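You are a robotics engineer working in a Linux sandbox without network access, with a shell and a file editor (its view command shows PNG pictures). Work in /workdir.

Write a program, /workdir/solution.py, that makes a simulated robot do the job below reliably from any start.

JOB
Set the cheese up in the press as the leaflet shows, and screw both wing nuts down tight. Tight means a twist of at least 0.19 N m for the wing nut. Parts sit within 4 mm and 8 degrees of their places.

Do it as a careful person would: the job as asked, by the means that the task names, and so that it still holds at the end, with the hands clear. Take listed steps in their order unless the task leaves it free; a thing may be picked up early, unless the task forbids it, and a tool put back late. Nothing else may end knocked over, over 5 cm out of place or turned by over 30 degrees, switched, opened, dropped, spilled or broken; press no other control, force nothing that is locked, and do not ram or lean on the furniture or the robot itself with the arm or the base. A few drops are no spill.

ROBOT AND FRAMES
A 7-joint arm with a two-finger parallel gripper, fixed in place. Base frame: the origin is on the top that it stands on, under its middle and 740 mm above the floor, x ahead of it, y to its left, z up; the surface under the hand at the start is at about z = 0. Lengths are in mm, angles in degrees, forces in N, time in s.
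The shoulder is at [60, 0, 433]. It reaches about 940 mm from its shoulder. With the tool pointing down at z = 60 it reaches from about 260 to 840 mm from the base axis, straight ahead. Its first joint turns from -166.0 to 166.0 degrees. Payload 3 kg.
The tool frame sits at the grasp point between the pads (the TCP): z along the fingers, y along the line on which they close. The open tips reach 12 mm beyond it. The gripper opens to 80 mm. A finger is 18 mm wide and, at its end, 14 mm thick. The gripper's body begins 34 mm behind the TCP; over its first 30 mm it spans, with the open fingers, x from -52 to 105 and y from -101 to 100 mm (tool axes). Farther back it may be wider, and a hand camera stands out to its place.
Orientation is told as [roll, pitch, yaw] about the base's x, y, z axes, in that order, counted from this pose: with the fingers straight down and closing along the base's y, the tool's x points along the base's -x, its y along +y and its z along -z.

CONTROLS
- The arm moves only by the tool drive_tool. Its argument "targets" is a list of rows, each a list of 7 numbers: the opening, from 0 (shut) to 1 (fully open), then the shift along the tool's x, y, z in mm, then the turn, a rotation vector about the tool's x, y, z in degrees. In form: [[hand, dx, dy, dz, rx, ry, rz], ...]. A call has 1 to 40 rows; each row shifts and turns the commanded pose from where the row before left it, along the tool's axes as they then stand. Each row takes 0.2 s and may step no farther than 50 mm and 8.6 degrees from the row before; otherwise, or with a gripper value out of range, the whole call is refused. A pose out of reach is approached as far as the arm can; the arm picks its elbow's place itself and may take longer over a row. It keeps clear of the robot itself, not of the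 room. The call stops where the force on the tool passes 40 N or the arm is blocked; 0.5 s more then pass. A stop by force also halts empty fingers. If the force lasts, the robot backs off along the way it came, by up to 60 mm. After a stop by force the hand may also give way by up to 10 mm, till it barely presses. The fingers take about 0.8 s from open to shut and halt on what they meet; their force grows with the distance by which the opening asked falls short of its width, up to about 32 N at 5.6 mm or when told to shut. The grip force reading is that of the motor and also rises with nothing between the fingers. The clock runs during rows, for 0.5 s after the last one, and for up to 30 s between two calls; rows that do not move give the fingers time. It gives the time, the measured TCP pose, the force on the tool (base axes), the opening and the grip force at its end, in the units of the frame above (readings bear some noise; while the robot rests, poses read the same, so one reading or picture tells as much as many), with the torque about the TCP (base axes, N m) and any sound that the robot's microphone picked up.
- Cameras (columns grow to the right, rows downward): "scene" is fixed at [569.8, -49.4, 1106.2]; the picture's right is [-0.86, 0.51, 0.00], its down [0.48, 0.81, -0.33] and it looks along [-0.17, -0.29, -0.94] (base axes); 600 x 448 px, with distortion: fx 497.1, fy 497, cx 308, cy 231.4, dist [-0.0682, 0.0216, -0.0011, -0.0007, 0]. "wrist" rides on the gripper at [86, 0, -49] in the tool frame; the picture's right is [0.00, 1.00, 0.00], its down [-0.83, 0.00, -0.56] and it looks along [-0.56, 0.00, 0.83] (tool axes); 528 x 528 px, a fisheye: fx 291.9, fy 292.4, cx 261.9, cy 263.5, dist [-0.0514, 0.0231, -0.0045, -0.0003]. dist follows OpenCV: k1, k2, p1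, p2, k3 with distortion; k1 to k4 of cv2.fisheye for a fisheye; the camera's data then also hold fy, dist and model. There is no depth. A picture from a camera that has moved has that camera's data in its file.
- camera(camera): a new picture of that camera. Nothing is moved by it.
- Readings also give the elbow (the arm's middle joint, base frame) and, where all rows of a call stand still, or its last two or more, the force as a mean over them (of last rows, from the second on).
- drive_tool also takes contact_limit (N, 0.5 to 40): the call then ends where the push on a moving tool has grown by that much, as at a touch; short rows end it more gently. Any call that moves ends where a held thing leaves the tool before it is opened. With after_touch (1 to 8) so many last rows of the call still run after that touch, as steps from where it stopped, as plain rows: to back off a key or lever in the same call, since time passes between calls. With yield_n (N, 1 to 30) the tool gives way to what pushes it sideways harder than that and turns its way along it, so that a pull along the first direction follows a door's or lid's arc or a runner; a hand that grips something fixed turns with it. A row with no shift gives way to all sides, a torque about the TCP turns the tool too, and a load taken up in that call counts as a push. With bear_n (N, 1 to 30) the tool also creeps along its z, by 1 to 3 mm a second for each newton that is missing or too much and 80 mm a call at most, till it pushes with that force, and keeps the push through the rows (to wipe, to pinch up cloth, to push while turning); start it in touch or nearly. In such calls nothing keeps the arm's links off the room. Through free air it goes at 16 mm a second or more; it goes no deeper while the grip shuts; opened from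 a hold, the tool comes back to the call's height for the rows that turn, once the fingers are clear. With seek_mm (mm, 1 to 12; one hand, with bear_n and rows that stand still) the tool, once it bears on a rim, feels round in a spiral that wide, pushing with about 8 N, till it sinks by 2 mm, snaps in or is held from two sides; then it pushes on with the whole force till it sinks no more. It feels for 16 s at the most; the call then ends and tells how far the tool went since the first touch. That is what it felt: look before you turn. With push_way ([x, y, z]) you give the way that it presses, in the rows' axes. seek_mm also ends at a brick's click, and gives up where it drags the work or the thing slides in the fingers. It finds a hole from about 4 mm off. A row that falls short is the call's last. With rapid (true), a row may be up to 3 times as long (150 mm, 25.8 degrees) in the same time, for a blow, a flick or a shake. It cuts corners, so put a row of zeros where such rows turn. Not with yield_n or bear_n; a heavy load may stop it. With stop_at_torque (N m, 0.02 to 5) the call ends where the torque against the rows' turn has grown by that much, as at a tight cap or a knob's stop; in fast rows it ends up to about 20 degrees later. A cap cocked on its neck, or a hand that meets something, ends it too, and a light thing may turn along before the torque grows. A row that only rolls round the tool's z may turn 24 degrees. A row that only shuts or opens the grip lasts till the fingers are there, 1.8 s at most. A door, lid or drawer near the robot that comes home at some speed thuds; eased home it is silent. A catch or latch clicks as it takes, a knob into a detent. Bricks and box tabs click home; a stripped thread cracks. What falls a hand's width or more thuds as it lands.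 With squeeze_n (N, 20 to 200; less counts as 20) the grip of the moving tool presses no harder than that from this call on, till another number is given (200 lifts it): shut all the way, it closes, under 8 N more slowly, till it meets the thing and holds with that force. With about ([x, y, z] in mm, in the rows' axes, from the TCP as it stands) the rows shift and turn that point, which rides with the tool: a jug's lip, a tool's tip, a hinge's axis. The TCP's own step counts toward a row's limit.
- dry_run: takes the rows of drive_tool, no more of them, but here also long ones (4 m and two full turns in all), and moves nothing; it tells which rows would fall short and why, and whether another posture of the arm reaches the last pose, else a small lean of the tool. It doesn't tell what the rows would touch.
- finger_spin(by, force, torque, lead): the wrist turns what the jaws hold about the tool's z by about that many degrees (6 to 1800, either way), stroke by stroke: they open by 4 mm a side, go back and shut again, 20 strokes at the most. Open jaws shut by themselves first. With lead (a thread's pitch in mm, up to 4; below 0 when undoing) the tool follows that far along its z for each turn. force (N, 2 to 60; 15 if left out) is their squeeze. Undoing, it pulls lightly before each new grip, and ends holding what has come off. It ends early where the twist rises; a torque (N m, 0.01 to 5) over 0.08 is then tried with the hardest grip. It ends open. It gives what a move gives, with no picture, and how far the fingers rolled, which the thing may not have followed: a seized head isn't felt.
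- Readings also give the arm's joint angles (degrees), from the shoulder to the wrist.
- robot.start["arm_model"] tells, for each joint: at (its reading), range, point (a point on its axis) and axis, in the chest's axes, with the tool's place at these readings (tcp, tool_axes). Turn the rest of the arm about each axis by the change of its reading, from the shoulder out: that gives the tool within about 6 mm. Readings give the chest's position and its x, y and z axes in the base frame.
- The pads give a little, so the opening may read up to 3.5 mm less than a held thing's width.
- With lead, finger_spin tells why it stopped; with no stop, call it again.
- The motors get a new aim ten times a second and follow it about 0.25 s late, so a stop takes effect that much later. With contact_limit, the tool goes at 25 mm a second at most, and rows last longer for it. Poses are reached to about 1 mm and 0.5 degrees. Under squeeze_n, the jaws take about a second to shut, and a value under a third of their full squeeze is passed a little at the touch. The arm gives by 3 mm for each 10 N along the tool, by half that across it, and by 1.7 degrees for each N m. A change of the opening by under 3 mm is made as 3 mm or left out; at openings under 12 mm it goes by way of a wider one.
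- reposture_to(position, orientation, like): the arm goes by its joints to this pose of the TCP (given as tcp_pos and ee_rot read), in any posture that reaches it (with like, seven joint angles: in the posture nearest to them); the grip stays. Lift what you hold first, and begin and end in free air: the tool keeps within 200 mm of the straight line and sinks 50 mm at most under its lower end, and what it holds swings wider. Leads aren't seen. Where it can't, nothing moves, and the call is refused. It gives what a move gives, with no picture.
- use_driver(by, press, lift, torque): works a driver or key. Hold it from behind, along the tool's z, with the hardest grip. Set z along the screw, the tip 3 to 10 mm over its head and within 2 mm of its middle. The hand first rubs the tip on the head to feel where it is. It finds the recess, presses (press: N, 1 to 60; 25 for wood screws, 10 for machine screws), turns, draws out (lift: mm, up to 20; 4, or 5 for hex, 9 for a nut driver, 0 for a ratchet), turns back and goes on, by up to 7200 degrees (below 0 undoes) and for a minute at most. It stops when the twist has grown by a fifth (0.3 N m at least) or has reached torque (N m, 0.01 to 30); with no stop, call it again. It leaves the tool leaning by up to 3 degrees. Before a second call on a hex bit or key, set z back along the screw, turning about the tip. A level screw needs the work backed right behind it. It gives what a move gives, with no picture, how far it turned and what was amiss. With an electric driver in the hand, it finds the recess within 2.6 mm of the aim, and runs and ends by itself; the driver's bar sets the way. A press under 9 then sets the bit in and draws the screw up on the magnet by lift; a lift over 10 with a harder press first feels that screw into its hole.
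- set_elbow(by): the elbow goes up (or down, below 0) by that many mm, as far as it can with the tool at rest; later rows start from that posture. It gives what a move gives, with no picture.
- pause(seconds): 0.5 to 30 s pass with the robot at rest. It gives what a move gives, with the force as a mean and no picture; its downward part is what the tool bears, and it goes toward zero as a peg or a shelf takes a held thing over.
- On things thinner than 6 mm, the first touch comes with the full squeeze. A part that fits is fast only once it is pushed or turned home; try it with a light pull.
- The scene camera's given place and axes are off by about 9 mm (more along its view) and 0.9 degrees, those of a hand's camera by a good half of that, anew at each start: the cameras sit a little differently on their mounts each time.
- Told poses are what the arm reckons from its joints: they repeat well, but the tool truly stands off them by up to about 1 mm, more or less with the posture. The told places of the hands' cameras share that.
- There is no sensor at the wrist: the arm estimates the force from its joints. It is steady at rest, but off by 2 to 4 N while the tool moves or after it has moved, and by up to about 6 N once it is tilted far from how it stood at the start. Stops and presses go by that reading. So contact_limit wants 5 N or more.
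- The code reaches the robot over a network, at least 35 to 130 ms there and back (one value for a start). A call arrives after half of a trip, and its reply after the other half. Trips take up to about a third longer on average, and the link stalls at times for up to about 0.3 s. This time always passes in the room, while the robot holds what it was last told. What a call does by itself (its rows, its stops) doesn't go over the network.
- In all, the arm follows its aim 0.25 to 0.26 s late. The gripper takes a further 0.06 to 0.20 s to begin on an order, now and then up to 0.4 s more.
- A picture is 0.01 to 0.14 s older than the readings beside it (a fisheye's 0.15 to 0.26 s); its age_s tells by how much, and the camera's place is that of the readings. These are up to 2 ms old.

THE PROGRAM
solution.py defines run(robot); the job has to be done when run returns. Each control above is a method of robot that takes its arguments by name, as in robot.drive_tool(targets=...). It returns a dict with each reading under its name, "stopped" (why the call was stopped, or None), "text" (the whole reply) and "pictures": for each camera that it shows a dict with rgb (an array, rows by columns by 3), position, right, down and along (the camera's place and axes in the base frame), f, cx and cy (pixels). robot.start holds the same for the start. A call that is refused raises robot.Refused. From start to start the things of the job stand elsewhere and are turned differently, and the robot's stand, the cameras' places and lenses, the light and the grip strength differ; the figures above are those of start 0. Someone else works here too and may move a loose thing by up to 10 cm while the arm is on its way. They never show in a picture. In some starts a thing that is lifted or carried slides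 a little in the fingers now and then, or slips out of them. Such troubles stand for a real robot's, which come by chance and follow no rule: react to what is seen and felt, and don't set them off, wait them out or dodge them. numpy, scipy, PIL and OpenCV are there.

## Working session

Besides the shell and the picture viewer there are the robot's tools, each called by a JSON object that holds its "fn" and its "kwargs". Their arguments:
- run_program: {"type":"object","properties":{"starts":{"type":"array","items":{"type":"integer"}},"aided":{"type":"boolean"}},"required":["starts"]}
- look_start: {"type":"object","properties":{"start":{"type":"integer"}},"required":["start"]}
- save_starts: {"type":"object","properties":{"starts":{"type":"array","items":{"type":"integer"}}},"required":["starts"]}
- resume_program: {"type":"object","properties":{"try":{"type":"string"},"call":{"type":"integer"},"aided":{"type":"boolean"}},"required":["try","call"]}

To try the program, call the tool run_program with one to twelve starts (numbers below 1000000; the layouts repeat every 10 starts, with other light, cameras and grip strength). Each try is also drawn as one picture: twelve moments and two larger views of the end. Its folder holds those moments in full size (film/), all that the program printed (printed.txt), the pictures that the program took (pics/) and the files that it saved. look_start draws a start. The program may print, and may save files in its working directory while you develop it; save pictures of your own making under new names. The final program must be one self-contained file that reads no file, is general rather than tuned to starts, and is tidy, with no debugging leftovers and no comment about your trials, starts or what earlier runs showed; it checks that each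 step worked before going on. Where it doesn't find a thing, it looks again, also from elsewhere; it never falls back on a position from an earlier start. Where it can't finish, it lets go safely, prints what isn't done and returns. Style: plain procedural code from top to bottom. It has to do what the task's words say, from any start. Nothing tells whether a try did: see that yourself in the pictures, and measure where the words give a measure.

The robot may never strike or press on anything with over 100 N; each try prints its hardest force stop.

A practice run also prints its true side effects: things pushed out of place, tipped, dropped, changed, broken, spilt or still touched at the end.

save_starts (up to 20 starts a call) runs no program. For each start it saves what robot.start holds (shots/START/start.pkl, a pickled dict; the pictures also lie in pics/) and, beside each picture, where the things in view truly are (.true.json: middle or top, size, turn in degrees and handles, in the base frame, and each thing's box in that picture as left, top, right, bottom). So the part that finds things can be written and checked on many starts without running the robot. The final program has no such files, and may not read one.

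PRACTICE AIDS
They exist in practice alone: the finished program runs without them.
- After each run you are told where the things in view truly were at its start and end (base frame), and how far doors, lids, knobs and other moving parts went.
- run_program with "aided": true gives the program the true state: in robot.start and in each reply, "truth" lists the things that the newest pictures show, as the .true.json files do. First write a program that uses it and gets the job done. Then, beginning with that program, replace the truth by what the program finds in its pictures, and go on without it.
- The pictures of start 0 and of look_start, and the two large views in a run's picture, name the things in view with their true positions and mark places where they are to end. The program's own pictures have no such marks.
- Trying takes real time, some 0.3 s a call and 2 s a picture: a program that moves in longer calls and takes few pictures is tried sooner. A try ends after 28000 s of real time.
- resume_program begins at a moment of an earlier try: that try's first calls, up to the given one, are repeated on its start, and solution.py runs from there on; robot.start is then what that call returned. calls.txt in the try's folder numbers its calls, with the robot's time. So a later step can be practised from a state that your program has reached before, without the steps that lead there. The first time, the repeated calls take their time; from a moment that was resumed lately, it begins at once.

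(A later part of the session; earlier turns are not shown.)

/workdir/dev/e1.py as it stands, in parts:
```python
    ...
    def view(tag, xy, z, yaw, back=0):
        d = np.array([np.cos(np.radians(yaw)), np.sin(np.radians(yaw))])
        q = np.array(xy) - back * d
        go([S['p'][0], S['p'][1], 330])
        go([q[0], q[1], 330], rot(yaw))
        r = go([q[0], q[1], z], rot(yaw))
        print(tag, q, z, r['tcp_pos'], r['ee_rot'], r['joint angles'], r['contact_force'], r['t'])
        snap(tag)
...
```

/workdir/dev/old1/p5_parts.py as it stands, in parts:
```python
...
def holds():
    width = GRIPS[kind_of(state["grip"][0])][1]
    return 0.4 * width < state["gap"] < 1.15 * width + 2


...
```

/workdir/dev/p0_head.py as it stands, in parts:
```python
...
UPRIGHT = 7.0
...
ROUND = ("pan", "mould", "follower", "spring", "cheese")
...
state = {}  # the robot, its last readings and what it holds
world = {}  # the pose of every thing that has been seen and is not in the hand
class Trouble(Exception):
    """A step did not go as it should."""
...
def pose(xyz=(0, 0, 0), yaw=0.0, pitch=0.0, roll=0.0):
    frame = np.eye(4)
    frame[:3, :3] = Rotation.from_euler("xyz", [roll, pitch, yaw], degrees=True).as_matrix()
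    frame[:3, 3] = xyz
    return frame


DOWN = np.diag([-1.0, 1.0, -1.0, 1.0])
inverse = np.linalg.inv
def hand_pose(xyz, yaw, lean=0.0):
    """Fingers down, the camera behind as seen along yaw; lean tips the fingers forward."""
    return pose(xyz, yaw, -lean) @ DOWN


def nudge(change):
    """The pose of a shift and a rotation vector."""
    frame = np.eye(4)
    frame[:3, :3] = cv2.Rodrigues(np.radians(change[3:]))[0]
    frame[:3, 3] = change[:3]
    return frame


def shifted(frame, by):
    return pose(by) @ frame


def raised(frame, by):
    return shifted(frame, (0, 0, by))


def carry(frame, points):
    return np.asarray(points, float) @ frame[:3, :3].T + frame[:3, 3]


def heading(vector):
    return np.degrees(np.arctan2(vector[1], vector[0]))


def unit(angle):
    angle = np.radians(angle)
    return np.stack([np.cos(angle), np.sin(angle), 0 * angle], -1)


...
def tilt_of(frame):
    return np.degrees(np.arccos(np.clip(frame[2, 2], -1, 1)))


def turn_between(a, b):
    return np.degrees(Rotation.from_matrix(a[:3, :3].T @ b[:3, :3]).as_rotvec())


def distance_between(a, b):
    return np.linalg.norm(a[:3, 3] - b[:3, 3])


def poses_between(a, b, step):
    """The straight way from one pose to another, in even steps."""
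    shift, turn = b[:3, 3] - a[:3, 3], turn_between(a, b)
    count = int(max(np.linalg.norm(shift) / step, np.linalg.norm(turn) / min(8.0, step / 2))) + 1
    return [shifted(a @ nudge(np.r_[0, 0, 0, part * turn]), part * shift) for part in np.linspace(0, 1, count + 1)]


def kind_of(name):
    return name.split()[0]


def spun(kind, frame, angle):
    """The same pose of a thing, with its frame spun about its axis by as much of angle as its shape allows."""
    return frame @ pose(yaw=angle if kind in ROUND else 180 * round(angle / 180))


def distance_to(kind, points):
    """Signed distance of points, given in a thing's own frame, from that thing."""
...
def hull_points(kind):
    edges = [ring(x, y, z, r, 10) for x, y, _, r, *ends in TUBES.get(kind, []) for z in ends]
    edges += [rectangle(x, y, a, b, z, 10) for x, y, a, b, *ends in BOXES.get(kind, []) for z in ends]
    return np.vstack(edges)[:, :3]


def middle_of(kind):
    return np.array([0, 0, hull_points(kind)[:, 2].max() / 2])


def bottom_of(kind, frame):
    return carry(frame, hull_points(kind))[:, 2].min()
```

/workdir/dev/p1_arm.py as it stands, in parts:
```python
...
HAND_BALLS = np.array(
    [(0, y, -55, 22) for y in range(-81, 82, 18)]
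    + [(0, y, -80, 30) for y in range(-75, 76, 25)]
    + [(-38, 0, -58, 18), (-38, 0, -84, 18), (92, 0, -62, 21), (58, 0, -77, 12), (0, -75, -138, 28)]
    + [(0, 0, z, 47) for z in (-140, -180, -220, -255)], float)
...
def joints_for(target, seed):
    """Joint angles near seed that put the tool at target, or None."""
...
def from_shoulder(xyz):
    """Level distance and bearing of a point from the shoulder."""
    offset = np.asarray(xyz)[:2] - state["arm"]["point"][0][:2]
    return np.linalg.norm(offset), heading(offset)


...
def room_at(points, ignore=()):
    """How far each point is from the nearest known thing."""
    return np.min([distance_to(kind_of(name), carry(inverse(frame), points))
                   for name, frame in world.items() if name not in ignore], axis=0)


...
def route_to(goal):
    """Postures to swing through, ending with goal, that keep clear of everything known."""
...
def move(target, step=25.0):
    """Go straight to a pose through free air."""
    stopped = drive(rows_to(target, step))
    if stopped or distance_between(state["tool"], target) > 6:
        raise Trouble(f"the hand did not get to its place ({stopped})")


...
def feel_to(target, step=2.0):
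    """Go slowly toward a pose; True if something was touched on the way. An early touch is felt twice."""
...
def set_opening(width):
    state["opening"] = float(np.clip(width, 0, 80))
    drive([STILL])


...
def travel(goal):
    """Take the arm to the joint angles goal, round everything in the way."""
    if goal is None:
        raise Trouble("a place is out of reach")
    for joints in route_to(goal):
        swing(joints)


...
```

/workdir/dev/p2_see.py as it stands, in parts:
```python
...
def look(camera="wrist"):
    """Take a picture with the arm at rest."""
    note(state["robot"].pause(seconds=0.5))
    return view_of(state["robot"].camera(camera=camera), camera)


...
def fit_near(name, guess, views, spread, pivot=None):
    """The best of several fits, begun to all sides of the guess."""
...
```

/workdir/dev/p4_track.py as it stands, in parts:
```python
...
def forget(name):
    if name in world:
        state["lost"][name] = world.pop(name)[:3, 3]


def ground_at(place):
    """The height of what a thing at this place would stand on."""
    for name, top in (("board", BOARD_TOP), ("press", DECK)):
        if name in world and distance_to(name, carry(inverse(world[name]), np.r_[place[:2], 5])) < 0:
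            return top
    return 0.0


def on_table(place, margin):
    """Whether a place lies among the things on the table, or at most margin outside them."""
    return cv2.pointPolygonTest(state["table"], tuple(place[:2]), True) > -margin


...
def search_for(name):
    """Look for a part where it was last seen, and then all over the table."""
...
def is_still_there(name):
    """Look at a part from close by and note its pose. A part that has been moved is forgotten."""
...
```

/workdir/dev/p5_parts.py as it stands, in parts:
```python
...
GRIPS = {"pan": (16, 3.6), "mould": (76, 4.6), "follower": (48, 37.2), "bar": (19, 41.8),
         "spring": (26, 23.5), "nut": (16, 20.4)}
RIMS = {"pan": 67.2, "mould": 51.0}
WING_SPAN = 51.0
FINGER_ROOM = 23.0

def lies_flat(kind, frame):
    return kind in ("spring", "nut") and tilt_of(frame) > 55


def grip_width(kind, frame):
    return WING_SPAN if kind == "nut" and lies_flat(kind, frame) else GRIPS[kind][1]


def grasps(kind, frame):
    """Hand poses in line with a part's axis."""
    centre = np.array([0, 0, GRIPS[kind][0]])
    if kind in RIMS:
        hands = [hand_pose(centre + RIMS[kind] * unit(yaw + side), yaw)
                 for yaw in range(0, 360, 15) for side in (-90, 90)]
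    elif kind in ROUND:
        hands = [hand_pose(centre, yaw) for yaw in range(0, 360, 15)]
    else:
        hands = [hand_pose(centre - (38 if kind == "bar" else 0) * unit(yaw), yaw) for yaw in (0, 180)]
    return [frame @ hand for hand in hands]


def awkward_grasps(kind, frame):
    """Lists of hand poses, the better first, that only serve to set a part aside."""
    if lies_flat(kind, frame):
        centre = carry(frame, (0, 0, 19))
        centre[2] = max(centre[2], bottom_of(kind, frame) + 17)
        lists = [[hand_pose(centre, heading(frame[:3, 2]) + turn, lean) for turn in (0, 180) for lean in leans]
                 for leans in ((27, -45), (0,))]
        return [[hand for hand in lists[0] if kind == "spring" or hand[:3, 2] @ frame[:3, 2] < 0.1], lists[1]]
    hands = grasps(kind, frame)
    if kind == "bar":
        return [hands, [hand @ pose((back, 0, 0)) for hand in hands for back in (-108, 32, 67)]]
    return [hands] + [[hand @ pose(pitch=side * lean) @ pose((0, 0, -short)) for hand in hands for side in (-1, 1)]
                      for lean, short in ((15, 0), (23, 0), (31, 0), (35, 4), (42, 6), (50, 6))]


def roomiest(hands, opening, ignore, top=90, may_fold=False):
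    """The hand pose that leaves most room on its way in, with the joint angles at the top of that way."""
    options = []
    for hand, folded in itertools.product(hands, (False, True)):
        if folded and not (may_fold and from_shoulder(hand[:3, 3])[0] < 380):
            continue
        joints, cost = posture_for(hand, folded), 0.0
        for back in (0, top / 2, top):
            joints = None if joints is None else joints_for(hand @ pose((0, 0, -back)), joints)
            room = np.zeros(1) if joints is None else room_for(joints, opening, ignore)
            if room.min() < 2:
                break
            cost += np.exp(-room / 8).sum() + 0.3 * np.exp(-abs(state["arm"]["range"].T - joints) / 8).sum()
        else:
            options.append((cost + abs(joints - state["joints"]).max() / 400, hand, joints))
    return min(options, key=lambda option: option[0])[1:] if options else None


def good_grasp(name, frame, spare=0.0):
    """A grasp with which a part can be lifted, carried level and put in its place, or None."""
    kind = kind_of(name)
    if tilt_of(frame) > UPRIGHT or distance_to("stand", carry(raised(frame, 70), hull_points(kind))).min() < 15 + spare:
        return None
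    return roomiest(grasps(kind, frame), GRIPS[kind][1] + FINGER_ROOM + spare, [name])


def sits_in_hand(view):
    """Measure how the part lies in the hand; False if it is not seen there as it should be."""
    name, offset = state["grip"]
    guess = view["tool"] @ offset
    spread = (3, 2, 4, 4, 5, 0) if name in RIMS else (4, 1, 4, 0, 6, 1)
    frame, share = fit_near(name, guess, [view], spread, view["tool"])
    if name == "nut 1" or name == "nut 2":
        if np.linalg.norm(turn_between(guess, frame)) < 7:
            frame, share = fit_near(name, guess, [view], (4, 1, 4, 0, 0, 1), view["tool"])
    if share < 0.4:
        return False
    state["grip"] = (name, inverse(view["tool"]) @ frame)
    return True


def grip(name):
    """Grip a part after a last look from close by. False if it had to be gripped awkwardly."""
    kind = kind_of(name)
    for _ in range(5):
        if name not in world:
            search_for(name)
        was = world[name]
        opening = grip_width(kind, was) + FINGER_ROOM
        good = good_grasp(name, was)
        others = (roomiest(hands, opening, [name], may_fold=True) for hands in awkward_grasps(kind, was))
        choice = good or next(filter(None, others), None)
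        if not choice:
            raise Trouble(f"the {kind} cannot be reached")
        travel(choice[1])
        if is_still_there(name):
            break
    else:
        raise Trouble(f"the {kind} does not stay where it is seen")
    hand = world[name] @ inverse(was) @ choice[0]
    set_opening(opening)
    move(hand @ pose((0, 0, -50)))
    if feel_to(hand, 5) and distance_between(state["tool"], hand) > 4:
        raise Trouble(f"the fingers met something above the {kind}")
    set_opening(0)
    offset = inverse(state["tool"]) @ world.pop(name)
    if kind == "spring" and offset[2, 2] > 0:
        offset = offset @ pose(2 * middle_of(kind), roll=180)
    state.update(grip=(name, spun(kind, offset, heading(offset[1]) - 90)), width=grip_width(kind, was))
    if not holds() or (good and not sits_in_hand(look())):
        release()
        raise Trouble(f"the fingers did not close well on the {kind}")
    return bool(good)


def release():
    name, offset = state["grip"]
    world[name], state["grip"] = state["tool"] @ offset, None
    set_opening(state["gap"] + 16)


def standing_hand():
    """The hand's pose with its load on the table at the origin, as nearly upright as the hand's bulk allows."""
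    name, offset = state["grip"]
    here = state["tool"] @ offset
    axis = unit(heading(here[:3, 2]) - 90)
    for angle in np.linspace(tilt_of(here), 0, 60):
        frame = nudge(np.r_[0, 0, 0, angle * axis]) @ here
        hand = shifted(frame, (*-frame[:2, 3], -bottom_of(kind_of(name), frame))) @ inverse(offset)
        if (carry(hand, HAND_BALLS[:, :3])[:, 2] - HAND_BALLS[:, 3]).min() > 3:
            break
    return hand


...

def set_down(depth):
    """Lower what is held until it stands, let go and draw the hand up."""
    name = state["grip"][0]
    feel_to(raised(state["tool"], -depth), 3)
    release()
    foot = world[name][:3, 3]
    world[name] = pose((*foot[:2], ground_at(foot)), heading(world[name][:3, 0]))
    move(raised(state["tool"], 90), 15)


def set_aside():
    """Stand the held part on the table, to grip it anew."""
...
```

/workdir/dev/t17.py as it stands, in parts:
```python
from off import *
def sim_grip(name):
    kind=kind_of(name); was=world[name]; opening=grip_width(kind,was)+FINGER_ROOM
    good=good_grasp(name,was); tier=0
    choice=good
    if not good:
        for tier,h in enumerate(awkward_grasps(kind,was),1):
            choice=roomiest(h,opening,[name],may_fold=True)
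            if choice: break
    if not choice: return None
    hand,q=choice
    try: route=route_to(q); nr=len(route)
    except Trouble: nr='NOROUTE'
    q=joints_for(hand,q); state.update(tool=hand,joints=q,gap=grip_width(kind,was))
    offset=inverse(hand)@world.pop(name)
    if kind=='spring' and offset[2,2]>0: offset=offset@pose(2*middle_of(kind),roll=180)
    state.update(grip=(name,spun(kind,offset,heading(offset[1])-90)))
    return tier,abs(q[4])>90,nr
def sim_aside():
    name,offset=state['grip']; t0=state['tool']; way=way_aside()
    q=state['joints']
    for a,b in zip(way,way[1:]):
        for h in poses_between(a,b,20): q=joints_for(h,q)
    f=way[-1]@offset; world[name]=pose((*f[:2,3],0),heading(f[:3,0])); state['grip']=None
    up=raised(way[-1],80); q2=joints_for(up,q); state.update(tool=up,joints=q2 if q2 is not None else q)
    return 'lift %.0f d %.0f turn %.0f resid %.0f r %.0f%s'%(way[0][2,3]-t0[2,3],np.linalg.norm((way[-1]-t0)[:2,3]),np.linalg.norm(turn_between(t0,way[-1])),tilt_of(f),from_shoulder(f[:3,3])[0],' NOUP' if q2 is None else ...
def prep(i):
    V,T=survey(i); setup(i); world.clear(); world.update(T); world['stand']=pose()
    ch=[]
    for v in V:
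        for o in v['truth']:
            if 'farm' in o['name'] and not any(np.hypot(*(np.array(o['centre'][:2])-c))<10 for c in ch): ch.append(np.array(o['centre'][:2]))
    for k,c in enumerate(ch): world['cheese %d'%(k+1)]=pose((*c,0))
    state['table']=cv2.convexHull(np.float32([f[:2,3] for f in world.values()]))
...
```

```bash
cd /workdir/dev; python3 - <<'EOF'
s=open('p5_parts.py').read()
a=s.index('def lies_flat'); b=s.index('def roomiest')
s=s[:a]+'''def lies_flat(kind, frame):
    return kind in ("spring", "nut") and tilt_of(frame) > 55


def grasps(kind, frame):
    """The hand poses that suit a part, and its width there.

    They are in line with its axis; on a part that lies flat they lean toward its top, to stand it up.
    """
    height, width = GRIPS[kind]
    if lies_flat(kind, frame):
        centre = carry(frame, (0, 0, 19))
        centre[2] = max(centre[2], bottom_of(kind, frame) + 17)
        hands = [hand_pose(centre, heading(frame[:3, 2]) + turn, lean) for turn in (0, 180) for lean in (27, -45)]
        if kind == "nut":
            return [hand for hand in hands if hand[:3, 2] @ frame[:3, 2] < 0.1], WING_SPAN
        return hands, width
    if kind in RIMS:
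        hands = [hand_pose((0, 0, height) + RIMS[kind] * unit(yaw + side), yaw)
                 for yaw in range(0, 360, 15) for side in (-90, 90)]
    elif kind in ROUND:
        hands = [hand_pose((0, 0, height), yaw) for yaw in range(0, 360, 15)]
    else:
        hands = [hand_pose((0, 0, height) - (38 if kind == "bar" else 0) * unit(yaw), yaw) for yaw in (0, 180)]
    return [frame @ hand for hand in hands], width


def awkward_grasps(kind, frame):
    """Lists of hand poses, the better first, each with a width, that only serve to set a part aside."""
    hands, width = grasps(kind, frame)
    yield hands, width
    if kind == "bar":
        yield [hand @ pose((back, 0, 0)) for hand in hands for back in (-108, 32, 67)], width
    elif kind in ("spring", "nut"):
        centre = carry(frame, middle_of(kind))
        centre[2] = max(centre[2], bottom_of(kind, frame) + 17)
        widths = {yaw: np.ptp(carry(frame, hull_points(kind)) @ unit(yaw + 90)) for yaw in range(0, 180, 15)}
        for leans, yaw in itertools.product(((0,), (-25, 25), (-45, 45), (-55, 55)), sorted(widths, key=widths.get)):
            yield [hand_pose(centre, yaw + turn, lean) for turn in (0, 180) for lean in leans], widths[yaw] - 8
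    else:
        for lean, short in ((15, 0), (23, 0), (31, 0), (35, 4), (42, 6), (50, 6)):
            yield [hand @ pose(pitch=side * lean) @ pose((0, 0, -short)) for hand in hands for side in (-1, 1)], width


'''+s[b:]
a=s.index('def good_grasp'); b=s.index('def sits_in_hand')
s=s[:a]+'''def easy_grasp(name, frame, spare=0.0):
    """A grasp that suits a part and lifts it freely without folding the arm: pose, joints and width, or None."""
    kind = kind_of(name)
    hands, width = grasps(kind, frame)
    under_stand = distance_to("stand", carry(raised(frame, 70), hull_points(kind))).min() < 15 + spare
    choice = None if under_stand else roomiest(hands, width + FINGER_ROOM + spare, [name])
    return choice and (*choice, width)


def awkward_grasp(name, frame):
    for hands, width in awkward_grasps(kind_of(name), frame):
        choice = roomiest(hands, width + FINGER_ROOM, [name], may_fold=True)
        if choice:
            return (*choice, width)
    raise Trouble(f"the {kind_of(name)} cannot be reached")


'''+s[b:]
a=s.index('def grip(name)'); b=s.index('def release')
s=s[:a]+'''def grip(name):
    """Grip a part after a last look from close by. False if it can only be set aside in that grip."""
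    kind = kind_of(name)
    for _ in range(5):
        if name not in world:
            search_for(name)
        was = world[name]
        easy = easy_grasp(name, was)
        hand, joints, width = easy or awkward_grasp(name, was)
        travel(joints)
        if is_still_there(name):
            break
    else:
        raise Trouble(f"the {kind} does not stay where it is seen")
    hand = world[name] @ inverse(was) @ hand
    set_opening(width + FINGER_ROOM)
    move(hand @ pose((0, 0, -50)))
    if feel_to(hand, 5) and distance_between(state["tool"], hand) > 5:
        raise Trouble(f"the fingers met something above the {kind}")
    set_opening(0)
    offset = inverse(state["tool"]) @ world.pop(name)
    if kind == "spring" and offset[2, 2] > 0:
        offset = offset @ pose(2 * middle_of(kind), roll=180)
    good = bool(easy) and tilt_of(was) < UPRIGHT
    state.update(grip=(name, spun(kind, offset, heading(offset[1]) - 90)), width=width if good else max(state["gap"], 4))
    if not holds() or (good and not sits_in_hand(look())):
        release()
        raise Trouble(f"the fingers did not close well on the {kind}")
    return good


'''+s[b:]
a=s.index('def standing_hand'); b=s.index('def set_down')
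s=s[:a]+'''def upright(frame):
    """A pose at the origin, tipped upright by the shortest way."""
    frame = nudge(np.r_[0, 0, 0, tilt_of(frame) * unit(heading(frame[:3, 2]) - 90)]) @ frame
    return shifted(frame, -frame[:3, 3])


def landing_hand():
    """The hand's pose with its load on the table at the origin.

    The load is as nearly upright as the hand's bulk allows; if it would fall over then, the hand is upright.
    """
    name, offset = state["grip"]
    plumb = upright(state["tool"] @ DOWN) @ DOWN
    for hand in poses_between(upright(state["tool"] @ offset) @ inverse(offset), plumb, 3):
        load = hand @ offset
        hand = shifted(hand, (*-load[:2, 3], -bottom_of(kind_of(name), load)))
        if tilt_of(load) < 46 and (carry(hand, HAND_BALLS[:, :3])[:, 2] - HAND_BALLS[:, 3]).min() > 3:
            break
    return hand


def way_aside():
    """Hand poses that take the held part, low and straight, to the nearest free spot where it is easy to grip."""
    name, offset = state["grip"]
    kind, here, landing = kind_of(name), state["tool"] @ offset, landing_hand()
    body = np.vstack([hull_points(kind) * scale for scale in (1, 0.6, 0.2)])
    steps = range(-330, 331, 30)
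    for x, y, turn in sorted(itertools.product(steps, steps, (0, 35, -35, 90, -90)),
                             key=lambda option: np.hypot(*option[:2]) + 3 * abs(option[2])):
        spot = here[:3, 3] * (1, 1, 0) + (x, y, 0)
        distance, bearing = from_shoulder(spot)
        hand = pose(spot, turn) @ landing
        there = hand @ offset if lies_flat(kind, hand @ offset) else pose(spot, heading((hand @ offset)[:3, 0]))
        if not (290 < distance < 790 and on_table(spot, 10) and room_at(carry(there, body)).min() > 13):
            continue
        ways = ([raised(state["tool"], lift), raised(hand, bottom_of(kind, here) + lift), raised(hand, 10)]
                for lift in (18, 60, 100, 140))
        way = next(filter(way_is_clear, ways), None)
        if way and all(easy_grasp(name, shifted(there, out * unit(bearing)), spare=8) for out in (-10, 10)):
            return way
    raise Trouble(f"there is no free spot for the {kind}")


'''+s[b:]
s=s.replace('''    foot = world[name][:3, 3]
    world[name] = pose((*foot[:2], ground_at(foot)), heading(world[name][:3, 0]))
    move(raised(state["tool"], 90), 15)''','''    foot = world[name][:3, 3]
    if tilt_of(world[name]) < 46:
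        world[name] = pose((*foot[:2], ground_at(foot)), heading(world[name][:3, 0]))
    else:
        forget(name)
    move(raised(state["tool"], 90), 15)''')
s=s.replace('''    if name == "nut 1" or name == "nut 2":
        if np.linalg.norm(turn_between(guess, frame)) < 7:
            frame, share = fit_near(name, guess, [view], (4, 1, 4, 0, 0, 1), view["tool"])
''','''    if kind_of(name) == "nut" and np.linalg.norm(turn_between(guess, frame)) < 7:
        frame, share = fit_near(name, guess, [view], (4, 1, 4, 0, 0, 1), view["tool"])
''')
open('p5_parts.py','w').write(s)

s=open('t17.py').read()
a=s.index('def sim_grip'); b=s.index('def prep')
s=s[:a]+'''def sim_grip(name):
    kind=kind_of(name); was=world[name]
    easy=easy_grasp(name,was)
    try: hand,q,width=easy or awkward_grasp(name,was)
    except Trouble: return None
    tier=0 if easy and tilt_of(was)<7 else 'easy' if easy else 'awk%.0f'%tilt_of(hand@DOWN)
    try: route=route_to(q); nr=len(route)
    except Trouble: nr='NOROUTE'
    q=joints_for(hand,q); state.update(tool=hand,joints=q,gap=width)
    offset=inverse(hand)@world.pop(name)
    if kind=='spring' and offset[2,2]>0: offset=offset@pose(2*middle_of(kind),roll=180)
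    state.update(grip=(name,spun(kind,offset,heading(offset[1])-90)))
    return tier,int(abs(q[4])>90),nr
def sim_aside():
    name,offset=state['grip']; t0=state['tool']; way=way_aside()
    q=state['joints']
    for a,b in zip(way,way[1:]):
        for h in poses_between(a,b,20): q=joints_for(h,q)
    f=way[-1]@offset
    if tilt_of(f)<(33 if 'spr' in name else 48): world[name]=pose((*f[:2,3],0),heading(f[:3,0]))
    else:
        g=pose((*f[:2,3],0),heading(f[:3,2])+90,roll=121 if tilt_of(f)>110 and 'nut' in name else 90); world[name]=raised(g,-bottom_of(kind_of(name),g))
    state['grip']=None
    up=raised(way[-1],80); q2=joints_for(up,q); state.update(tool=up,joints=q2 if q2 is not None else q)
    return 'lift %.0f d %.0f turn %.0f resid %.0f r %.0f%s'%(way[0][2,3]-t0[2,3],np.linalg.norm((way[-1]-t0)[:2,3]),np.linalg.norm(turn_between(t0,way[-1])),tilt_of(f),from_shoulder(f[:3,3])[0],' NOUP' if q2 is None else '')
'''+s[b:]
open('t17.py','w').write(s)
EOF
python3 t18.py 0 40 | cut -c1-220
```

```text
10 follower 30 r 765 in press [-258. -171.   23.] ('awk26', 0, 1) lift 18 d 24 turn 30 resid 0 r 765 (0, 0, 1) 1.0s
11 bar 11 r 265 in press [384. 136.  24.] ('awk11', 1, 1) lift 18 d 64 turn 11 resid 0 r 323 (0, 0, 1) 0.2s
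12 spring 1 90 r 365 in press [127.  -9.  44.] ('awk45', 0, 3) there is no free spot for the spring 9.6s
13 follower 30 r 787 in press [-261. -162.   23.] ('easy', 0, 1) lift 18 d 40 turn 30 resid 0 r 762 (0, 0, 1) 0.7s
14 bar 11 r 369 in press [168.  72.  24.] ('easy', 0, 1) lift 18 d 3 turn 11 resid 0 r 369 (0, 0, 1) 0.1s
15 pan 15 r 786 in press [-268.    7.   17.] ('easy', 0, 1) lift 18 d 37 turn 38 resid 0 r 786 (0, 0, 1) 1.4s
16 spring 1 90 r 354 in press [ 118. -162.   12.] ('easy', 0, 1) lift 18 d 39 turn 88 resid 8 r 414 (0, 0, 3) 4.5s
17 spring 1 90 r 309 in press [ 169. -110.   12.] ('awk0', 0, 1) lift 60 d 142 turn 68 resid 31 r 424 (0, 0, 2) 4.4s
18 pan 15 r 637 in press [-121.  -46.   49.] ('easy', 0, 1) there is no free spot for the pan 7.3s
19 nut 1 121 r 289 in press [189. -75.  26.] ('awk0', 1, 3) lift 18 d 156 turn 35 resid 121 r 421 ('easy', 0, 1) lift 18 d 192 turn 84 resid 37 r 603 (0, 0, 1) 6.1s
10 pan 15 r 741 in press [-229.  -30.   17.] ('easy', 0, 1) lift 18 d 89 turn 91 resid 0 r 741 (0, 0, 1) 2.8s
11 pan 15 r 721 in press [-209.   39.   17.] ('easy', 0, 2) lift 60 d 30 turn 15 resid 0 r 739 (0, 0, 1) 1.3s
12 pan 15 r 783 in press [-284.  -89.   17.] ('easy', 0, 1) lift 60 d 6 turn 15 resid 0 r 783 (0, 0, 1) 1.1s
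13 pan 15 r 610 in press [-113.    1.   49.] ('awk43', 0, 1) there is no free spot for the pan 4.6s
14 bar 11 r 357 in press [174.  39.  24.] ('easy', 0, 1) lift 100 d 61 turn 37 resid 0 r 393 (0, 0, 1) 0.5s
15 pan 15 r 570 in press [-31.  44.  49.] ('easy', 0, 1) lift 60 d 211 turn 15 resid 0 r 517 (0, 0, 1) 1.3s
16 mould 18 r 568 in press [ -94. -229.   18.] ('easy', 0, 1) lift 18 d 56 turn 18 resid 0 r 562 (0, 0, 1) 1.0s
17 nut 1 121 r 448 in press [  43. -202.   16.] ('awk0', 0, 1) lift 18 d 30 turn 0 resid 121 r 477 ('easy', 0, 2) lift 18 d 15 turn 84 resid 37 r 477 (0, 0, 2) 0.5s
18 nut 1 121 r 397 in press [124. -44.  48.] ('awk45', 0, 2) lift 18 d 170 turn 45 resid 118 r 550 ('awk0', 0, 1) lift 18 d 7 turn 35 resid 121 r 550 ('easy', 0, 1) lift 18 d 74 turn 84 resid 37 r 605 (0, 0, 2) 2.7s
19 follower 30 r 747 in press [-265.   -2.   23.] ('awk10', 0, 1) lift 18 d 75 turn 30 resid 0 r 745 (0, 0, 1) 1.5s
10 bar 11 r 276 in press [328.  82.  24.] ('easy', 0, 1) lift 18 d 27 turn 11 resid 0 r 306 (0, 0, 1) 0.1s
11 spring 2 90 r 202 in press [ 327. -212.   22.] ('awk0', 1, 1) lift 140 d 180 turn 0 resid 90 r 294 ('easy', 0, 4) lift 140 d 109 turn 77 resid 13 r 292 (0, 0, 1) 2.4s
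12 nut 1 90 r 383 in press [109.  15.  42.] ('awk45', 0, 3) there is no free spot for the nut 9.7s
13 follower 30 r 632 in press [-123.  -78.   55.] ('awk16', 0, 2) lift 18 d 62 turn 30 resid 0 r 716 (0, 0, 1) 1.2s
14 spring 1 90 r 315 in press [ 249. -180.   22.] ('easy', 0, 1) lift 140 d 178 turn 78 resid 12 r 302 (0, 0, 1) 1.8s
15 mould 18 r 548 in press [ 49. 146.  18.] ('easy', 0, 1) lift 60 d 51 turn 18 resid 0 r 565 (0, 0, 1) 0.9s
16 follower 30 r 720 in press [-249. -167.   23.] ('awk10', 0, 1) lift 18 d 24 turn 30 resid 0 r 720 (0, 0, 1) 0.9s
17 bar 11 r 261 in press [279.  75.  24.] ('easy', 0, 1) lift 18 d 40 turn 11 resid 0 r 304 (0, 0, 1) 0.1s
18 nut 1 90 r 397 in press [ 195. -181.   10.] ('easy', 0, 1) lift 18 d 50 turn 113 resid 12 r 406 (0, 0, 2) 6.2s
19 nut 1 90 r 336 in press [151.  -4.  10.] ('awk25', 1, 'NOROUTE') lift 140 d 84 turn 25 resid 90 r 296 ('easy', 0, 2) lift 18 d 46 turn 78 resid 12 r 300 (0, 0, 3) 3.0s
10 nut 1 90 r 432 in press [ 86. -27.  42.] None 0.5s
11 spring 2 90 r 399 in press [117.  15.  44.] ('awk45', 0, 2) lift 18 d 159 turn 90 resid 0 r 347 (0, 0, 1) 1.8s
12 nut 1 121 r 397 in press [102. -60.  48.] ('awk25', 0, 1) lift 18 d 60 turn 25 resid 115 r 403 ('easy', 0, 2) lift 18 d 60 turn 78 resid 43 r 389 (0, 0, 2) 1.1s
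13 follower 30 r 671 in press [-147. -135.   23.] ('easy', 0, 1) lift 18 d 7 turn 30 resid 0 r 656 (0, 0, 1) 0.5s
14 mould 18 r 657 in press [-115. -178.   18.] ('easy', 0, 1) lift 18 d 25 turn 18 resid 0 r 657 (0, 0, 1) 0.9s
15 pan 15 r 729 in press [-203.   32.   17.] ('easy', 0, 2) lift 18 d 34 turn 15 resid 0 r 758 (0, 0, 1) 0.9s
16 pan 15 r 522 in press [-15.  14.  49.] ('easy', 0, 1) lift 60 d 188 turn 15 resid 0 r 445 (0, 0, 1) 0.8s
17 bar 11 r 259 in press [233. -11.  24.] ('awk11', 1, 2) lift 18 d 92 turn 11 resid 0 r 298 (0, 0, 1) 0.6s
18 nut 1 121 r 369 in press [176. -99.  16.] ('awk0', 0, 2) lift 18 d 71 turn 35 resid 121 r 320 ('easy', 0, 3) lift 18 d 107 turn 78 resid 43 r 306 (0, 0, 1) 1.7s
19 nut 1 90 r 314 in press [164. -84.  20.] ('awk0', 0, 2) lift 18 d 67 turn 0 resid 90 r 377 ('easy', 0, 2) lift 18 d 175 turn 84 resid 12 r 564 (0, 0, 2) 6.1s
```

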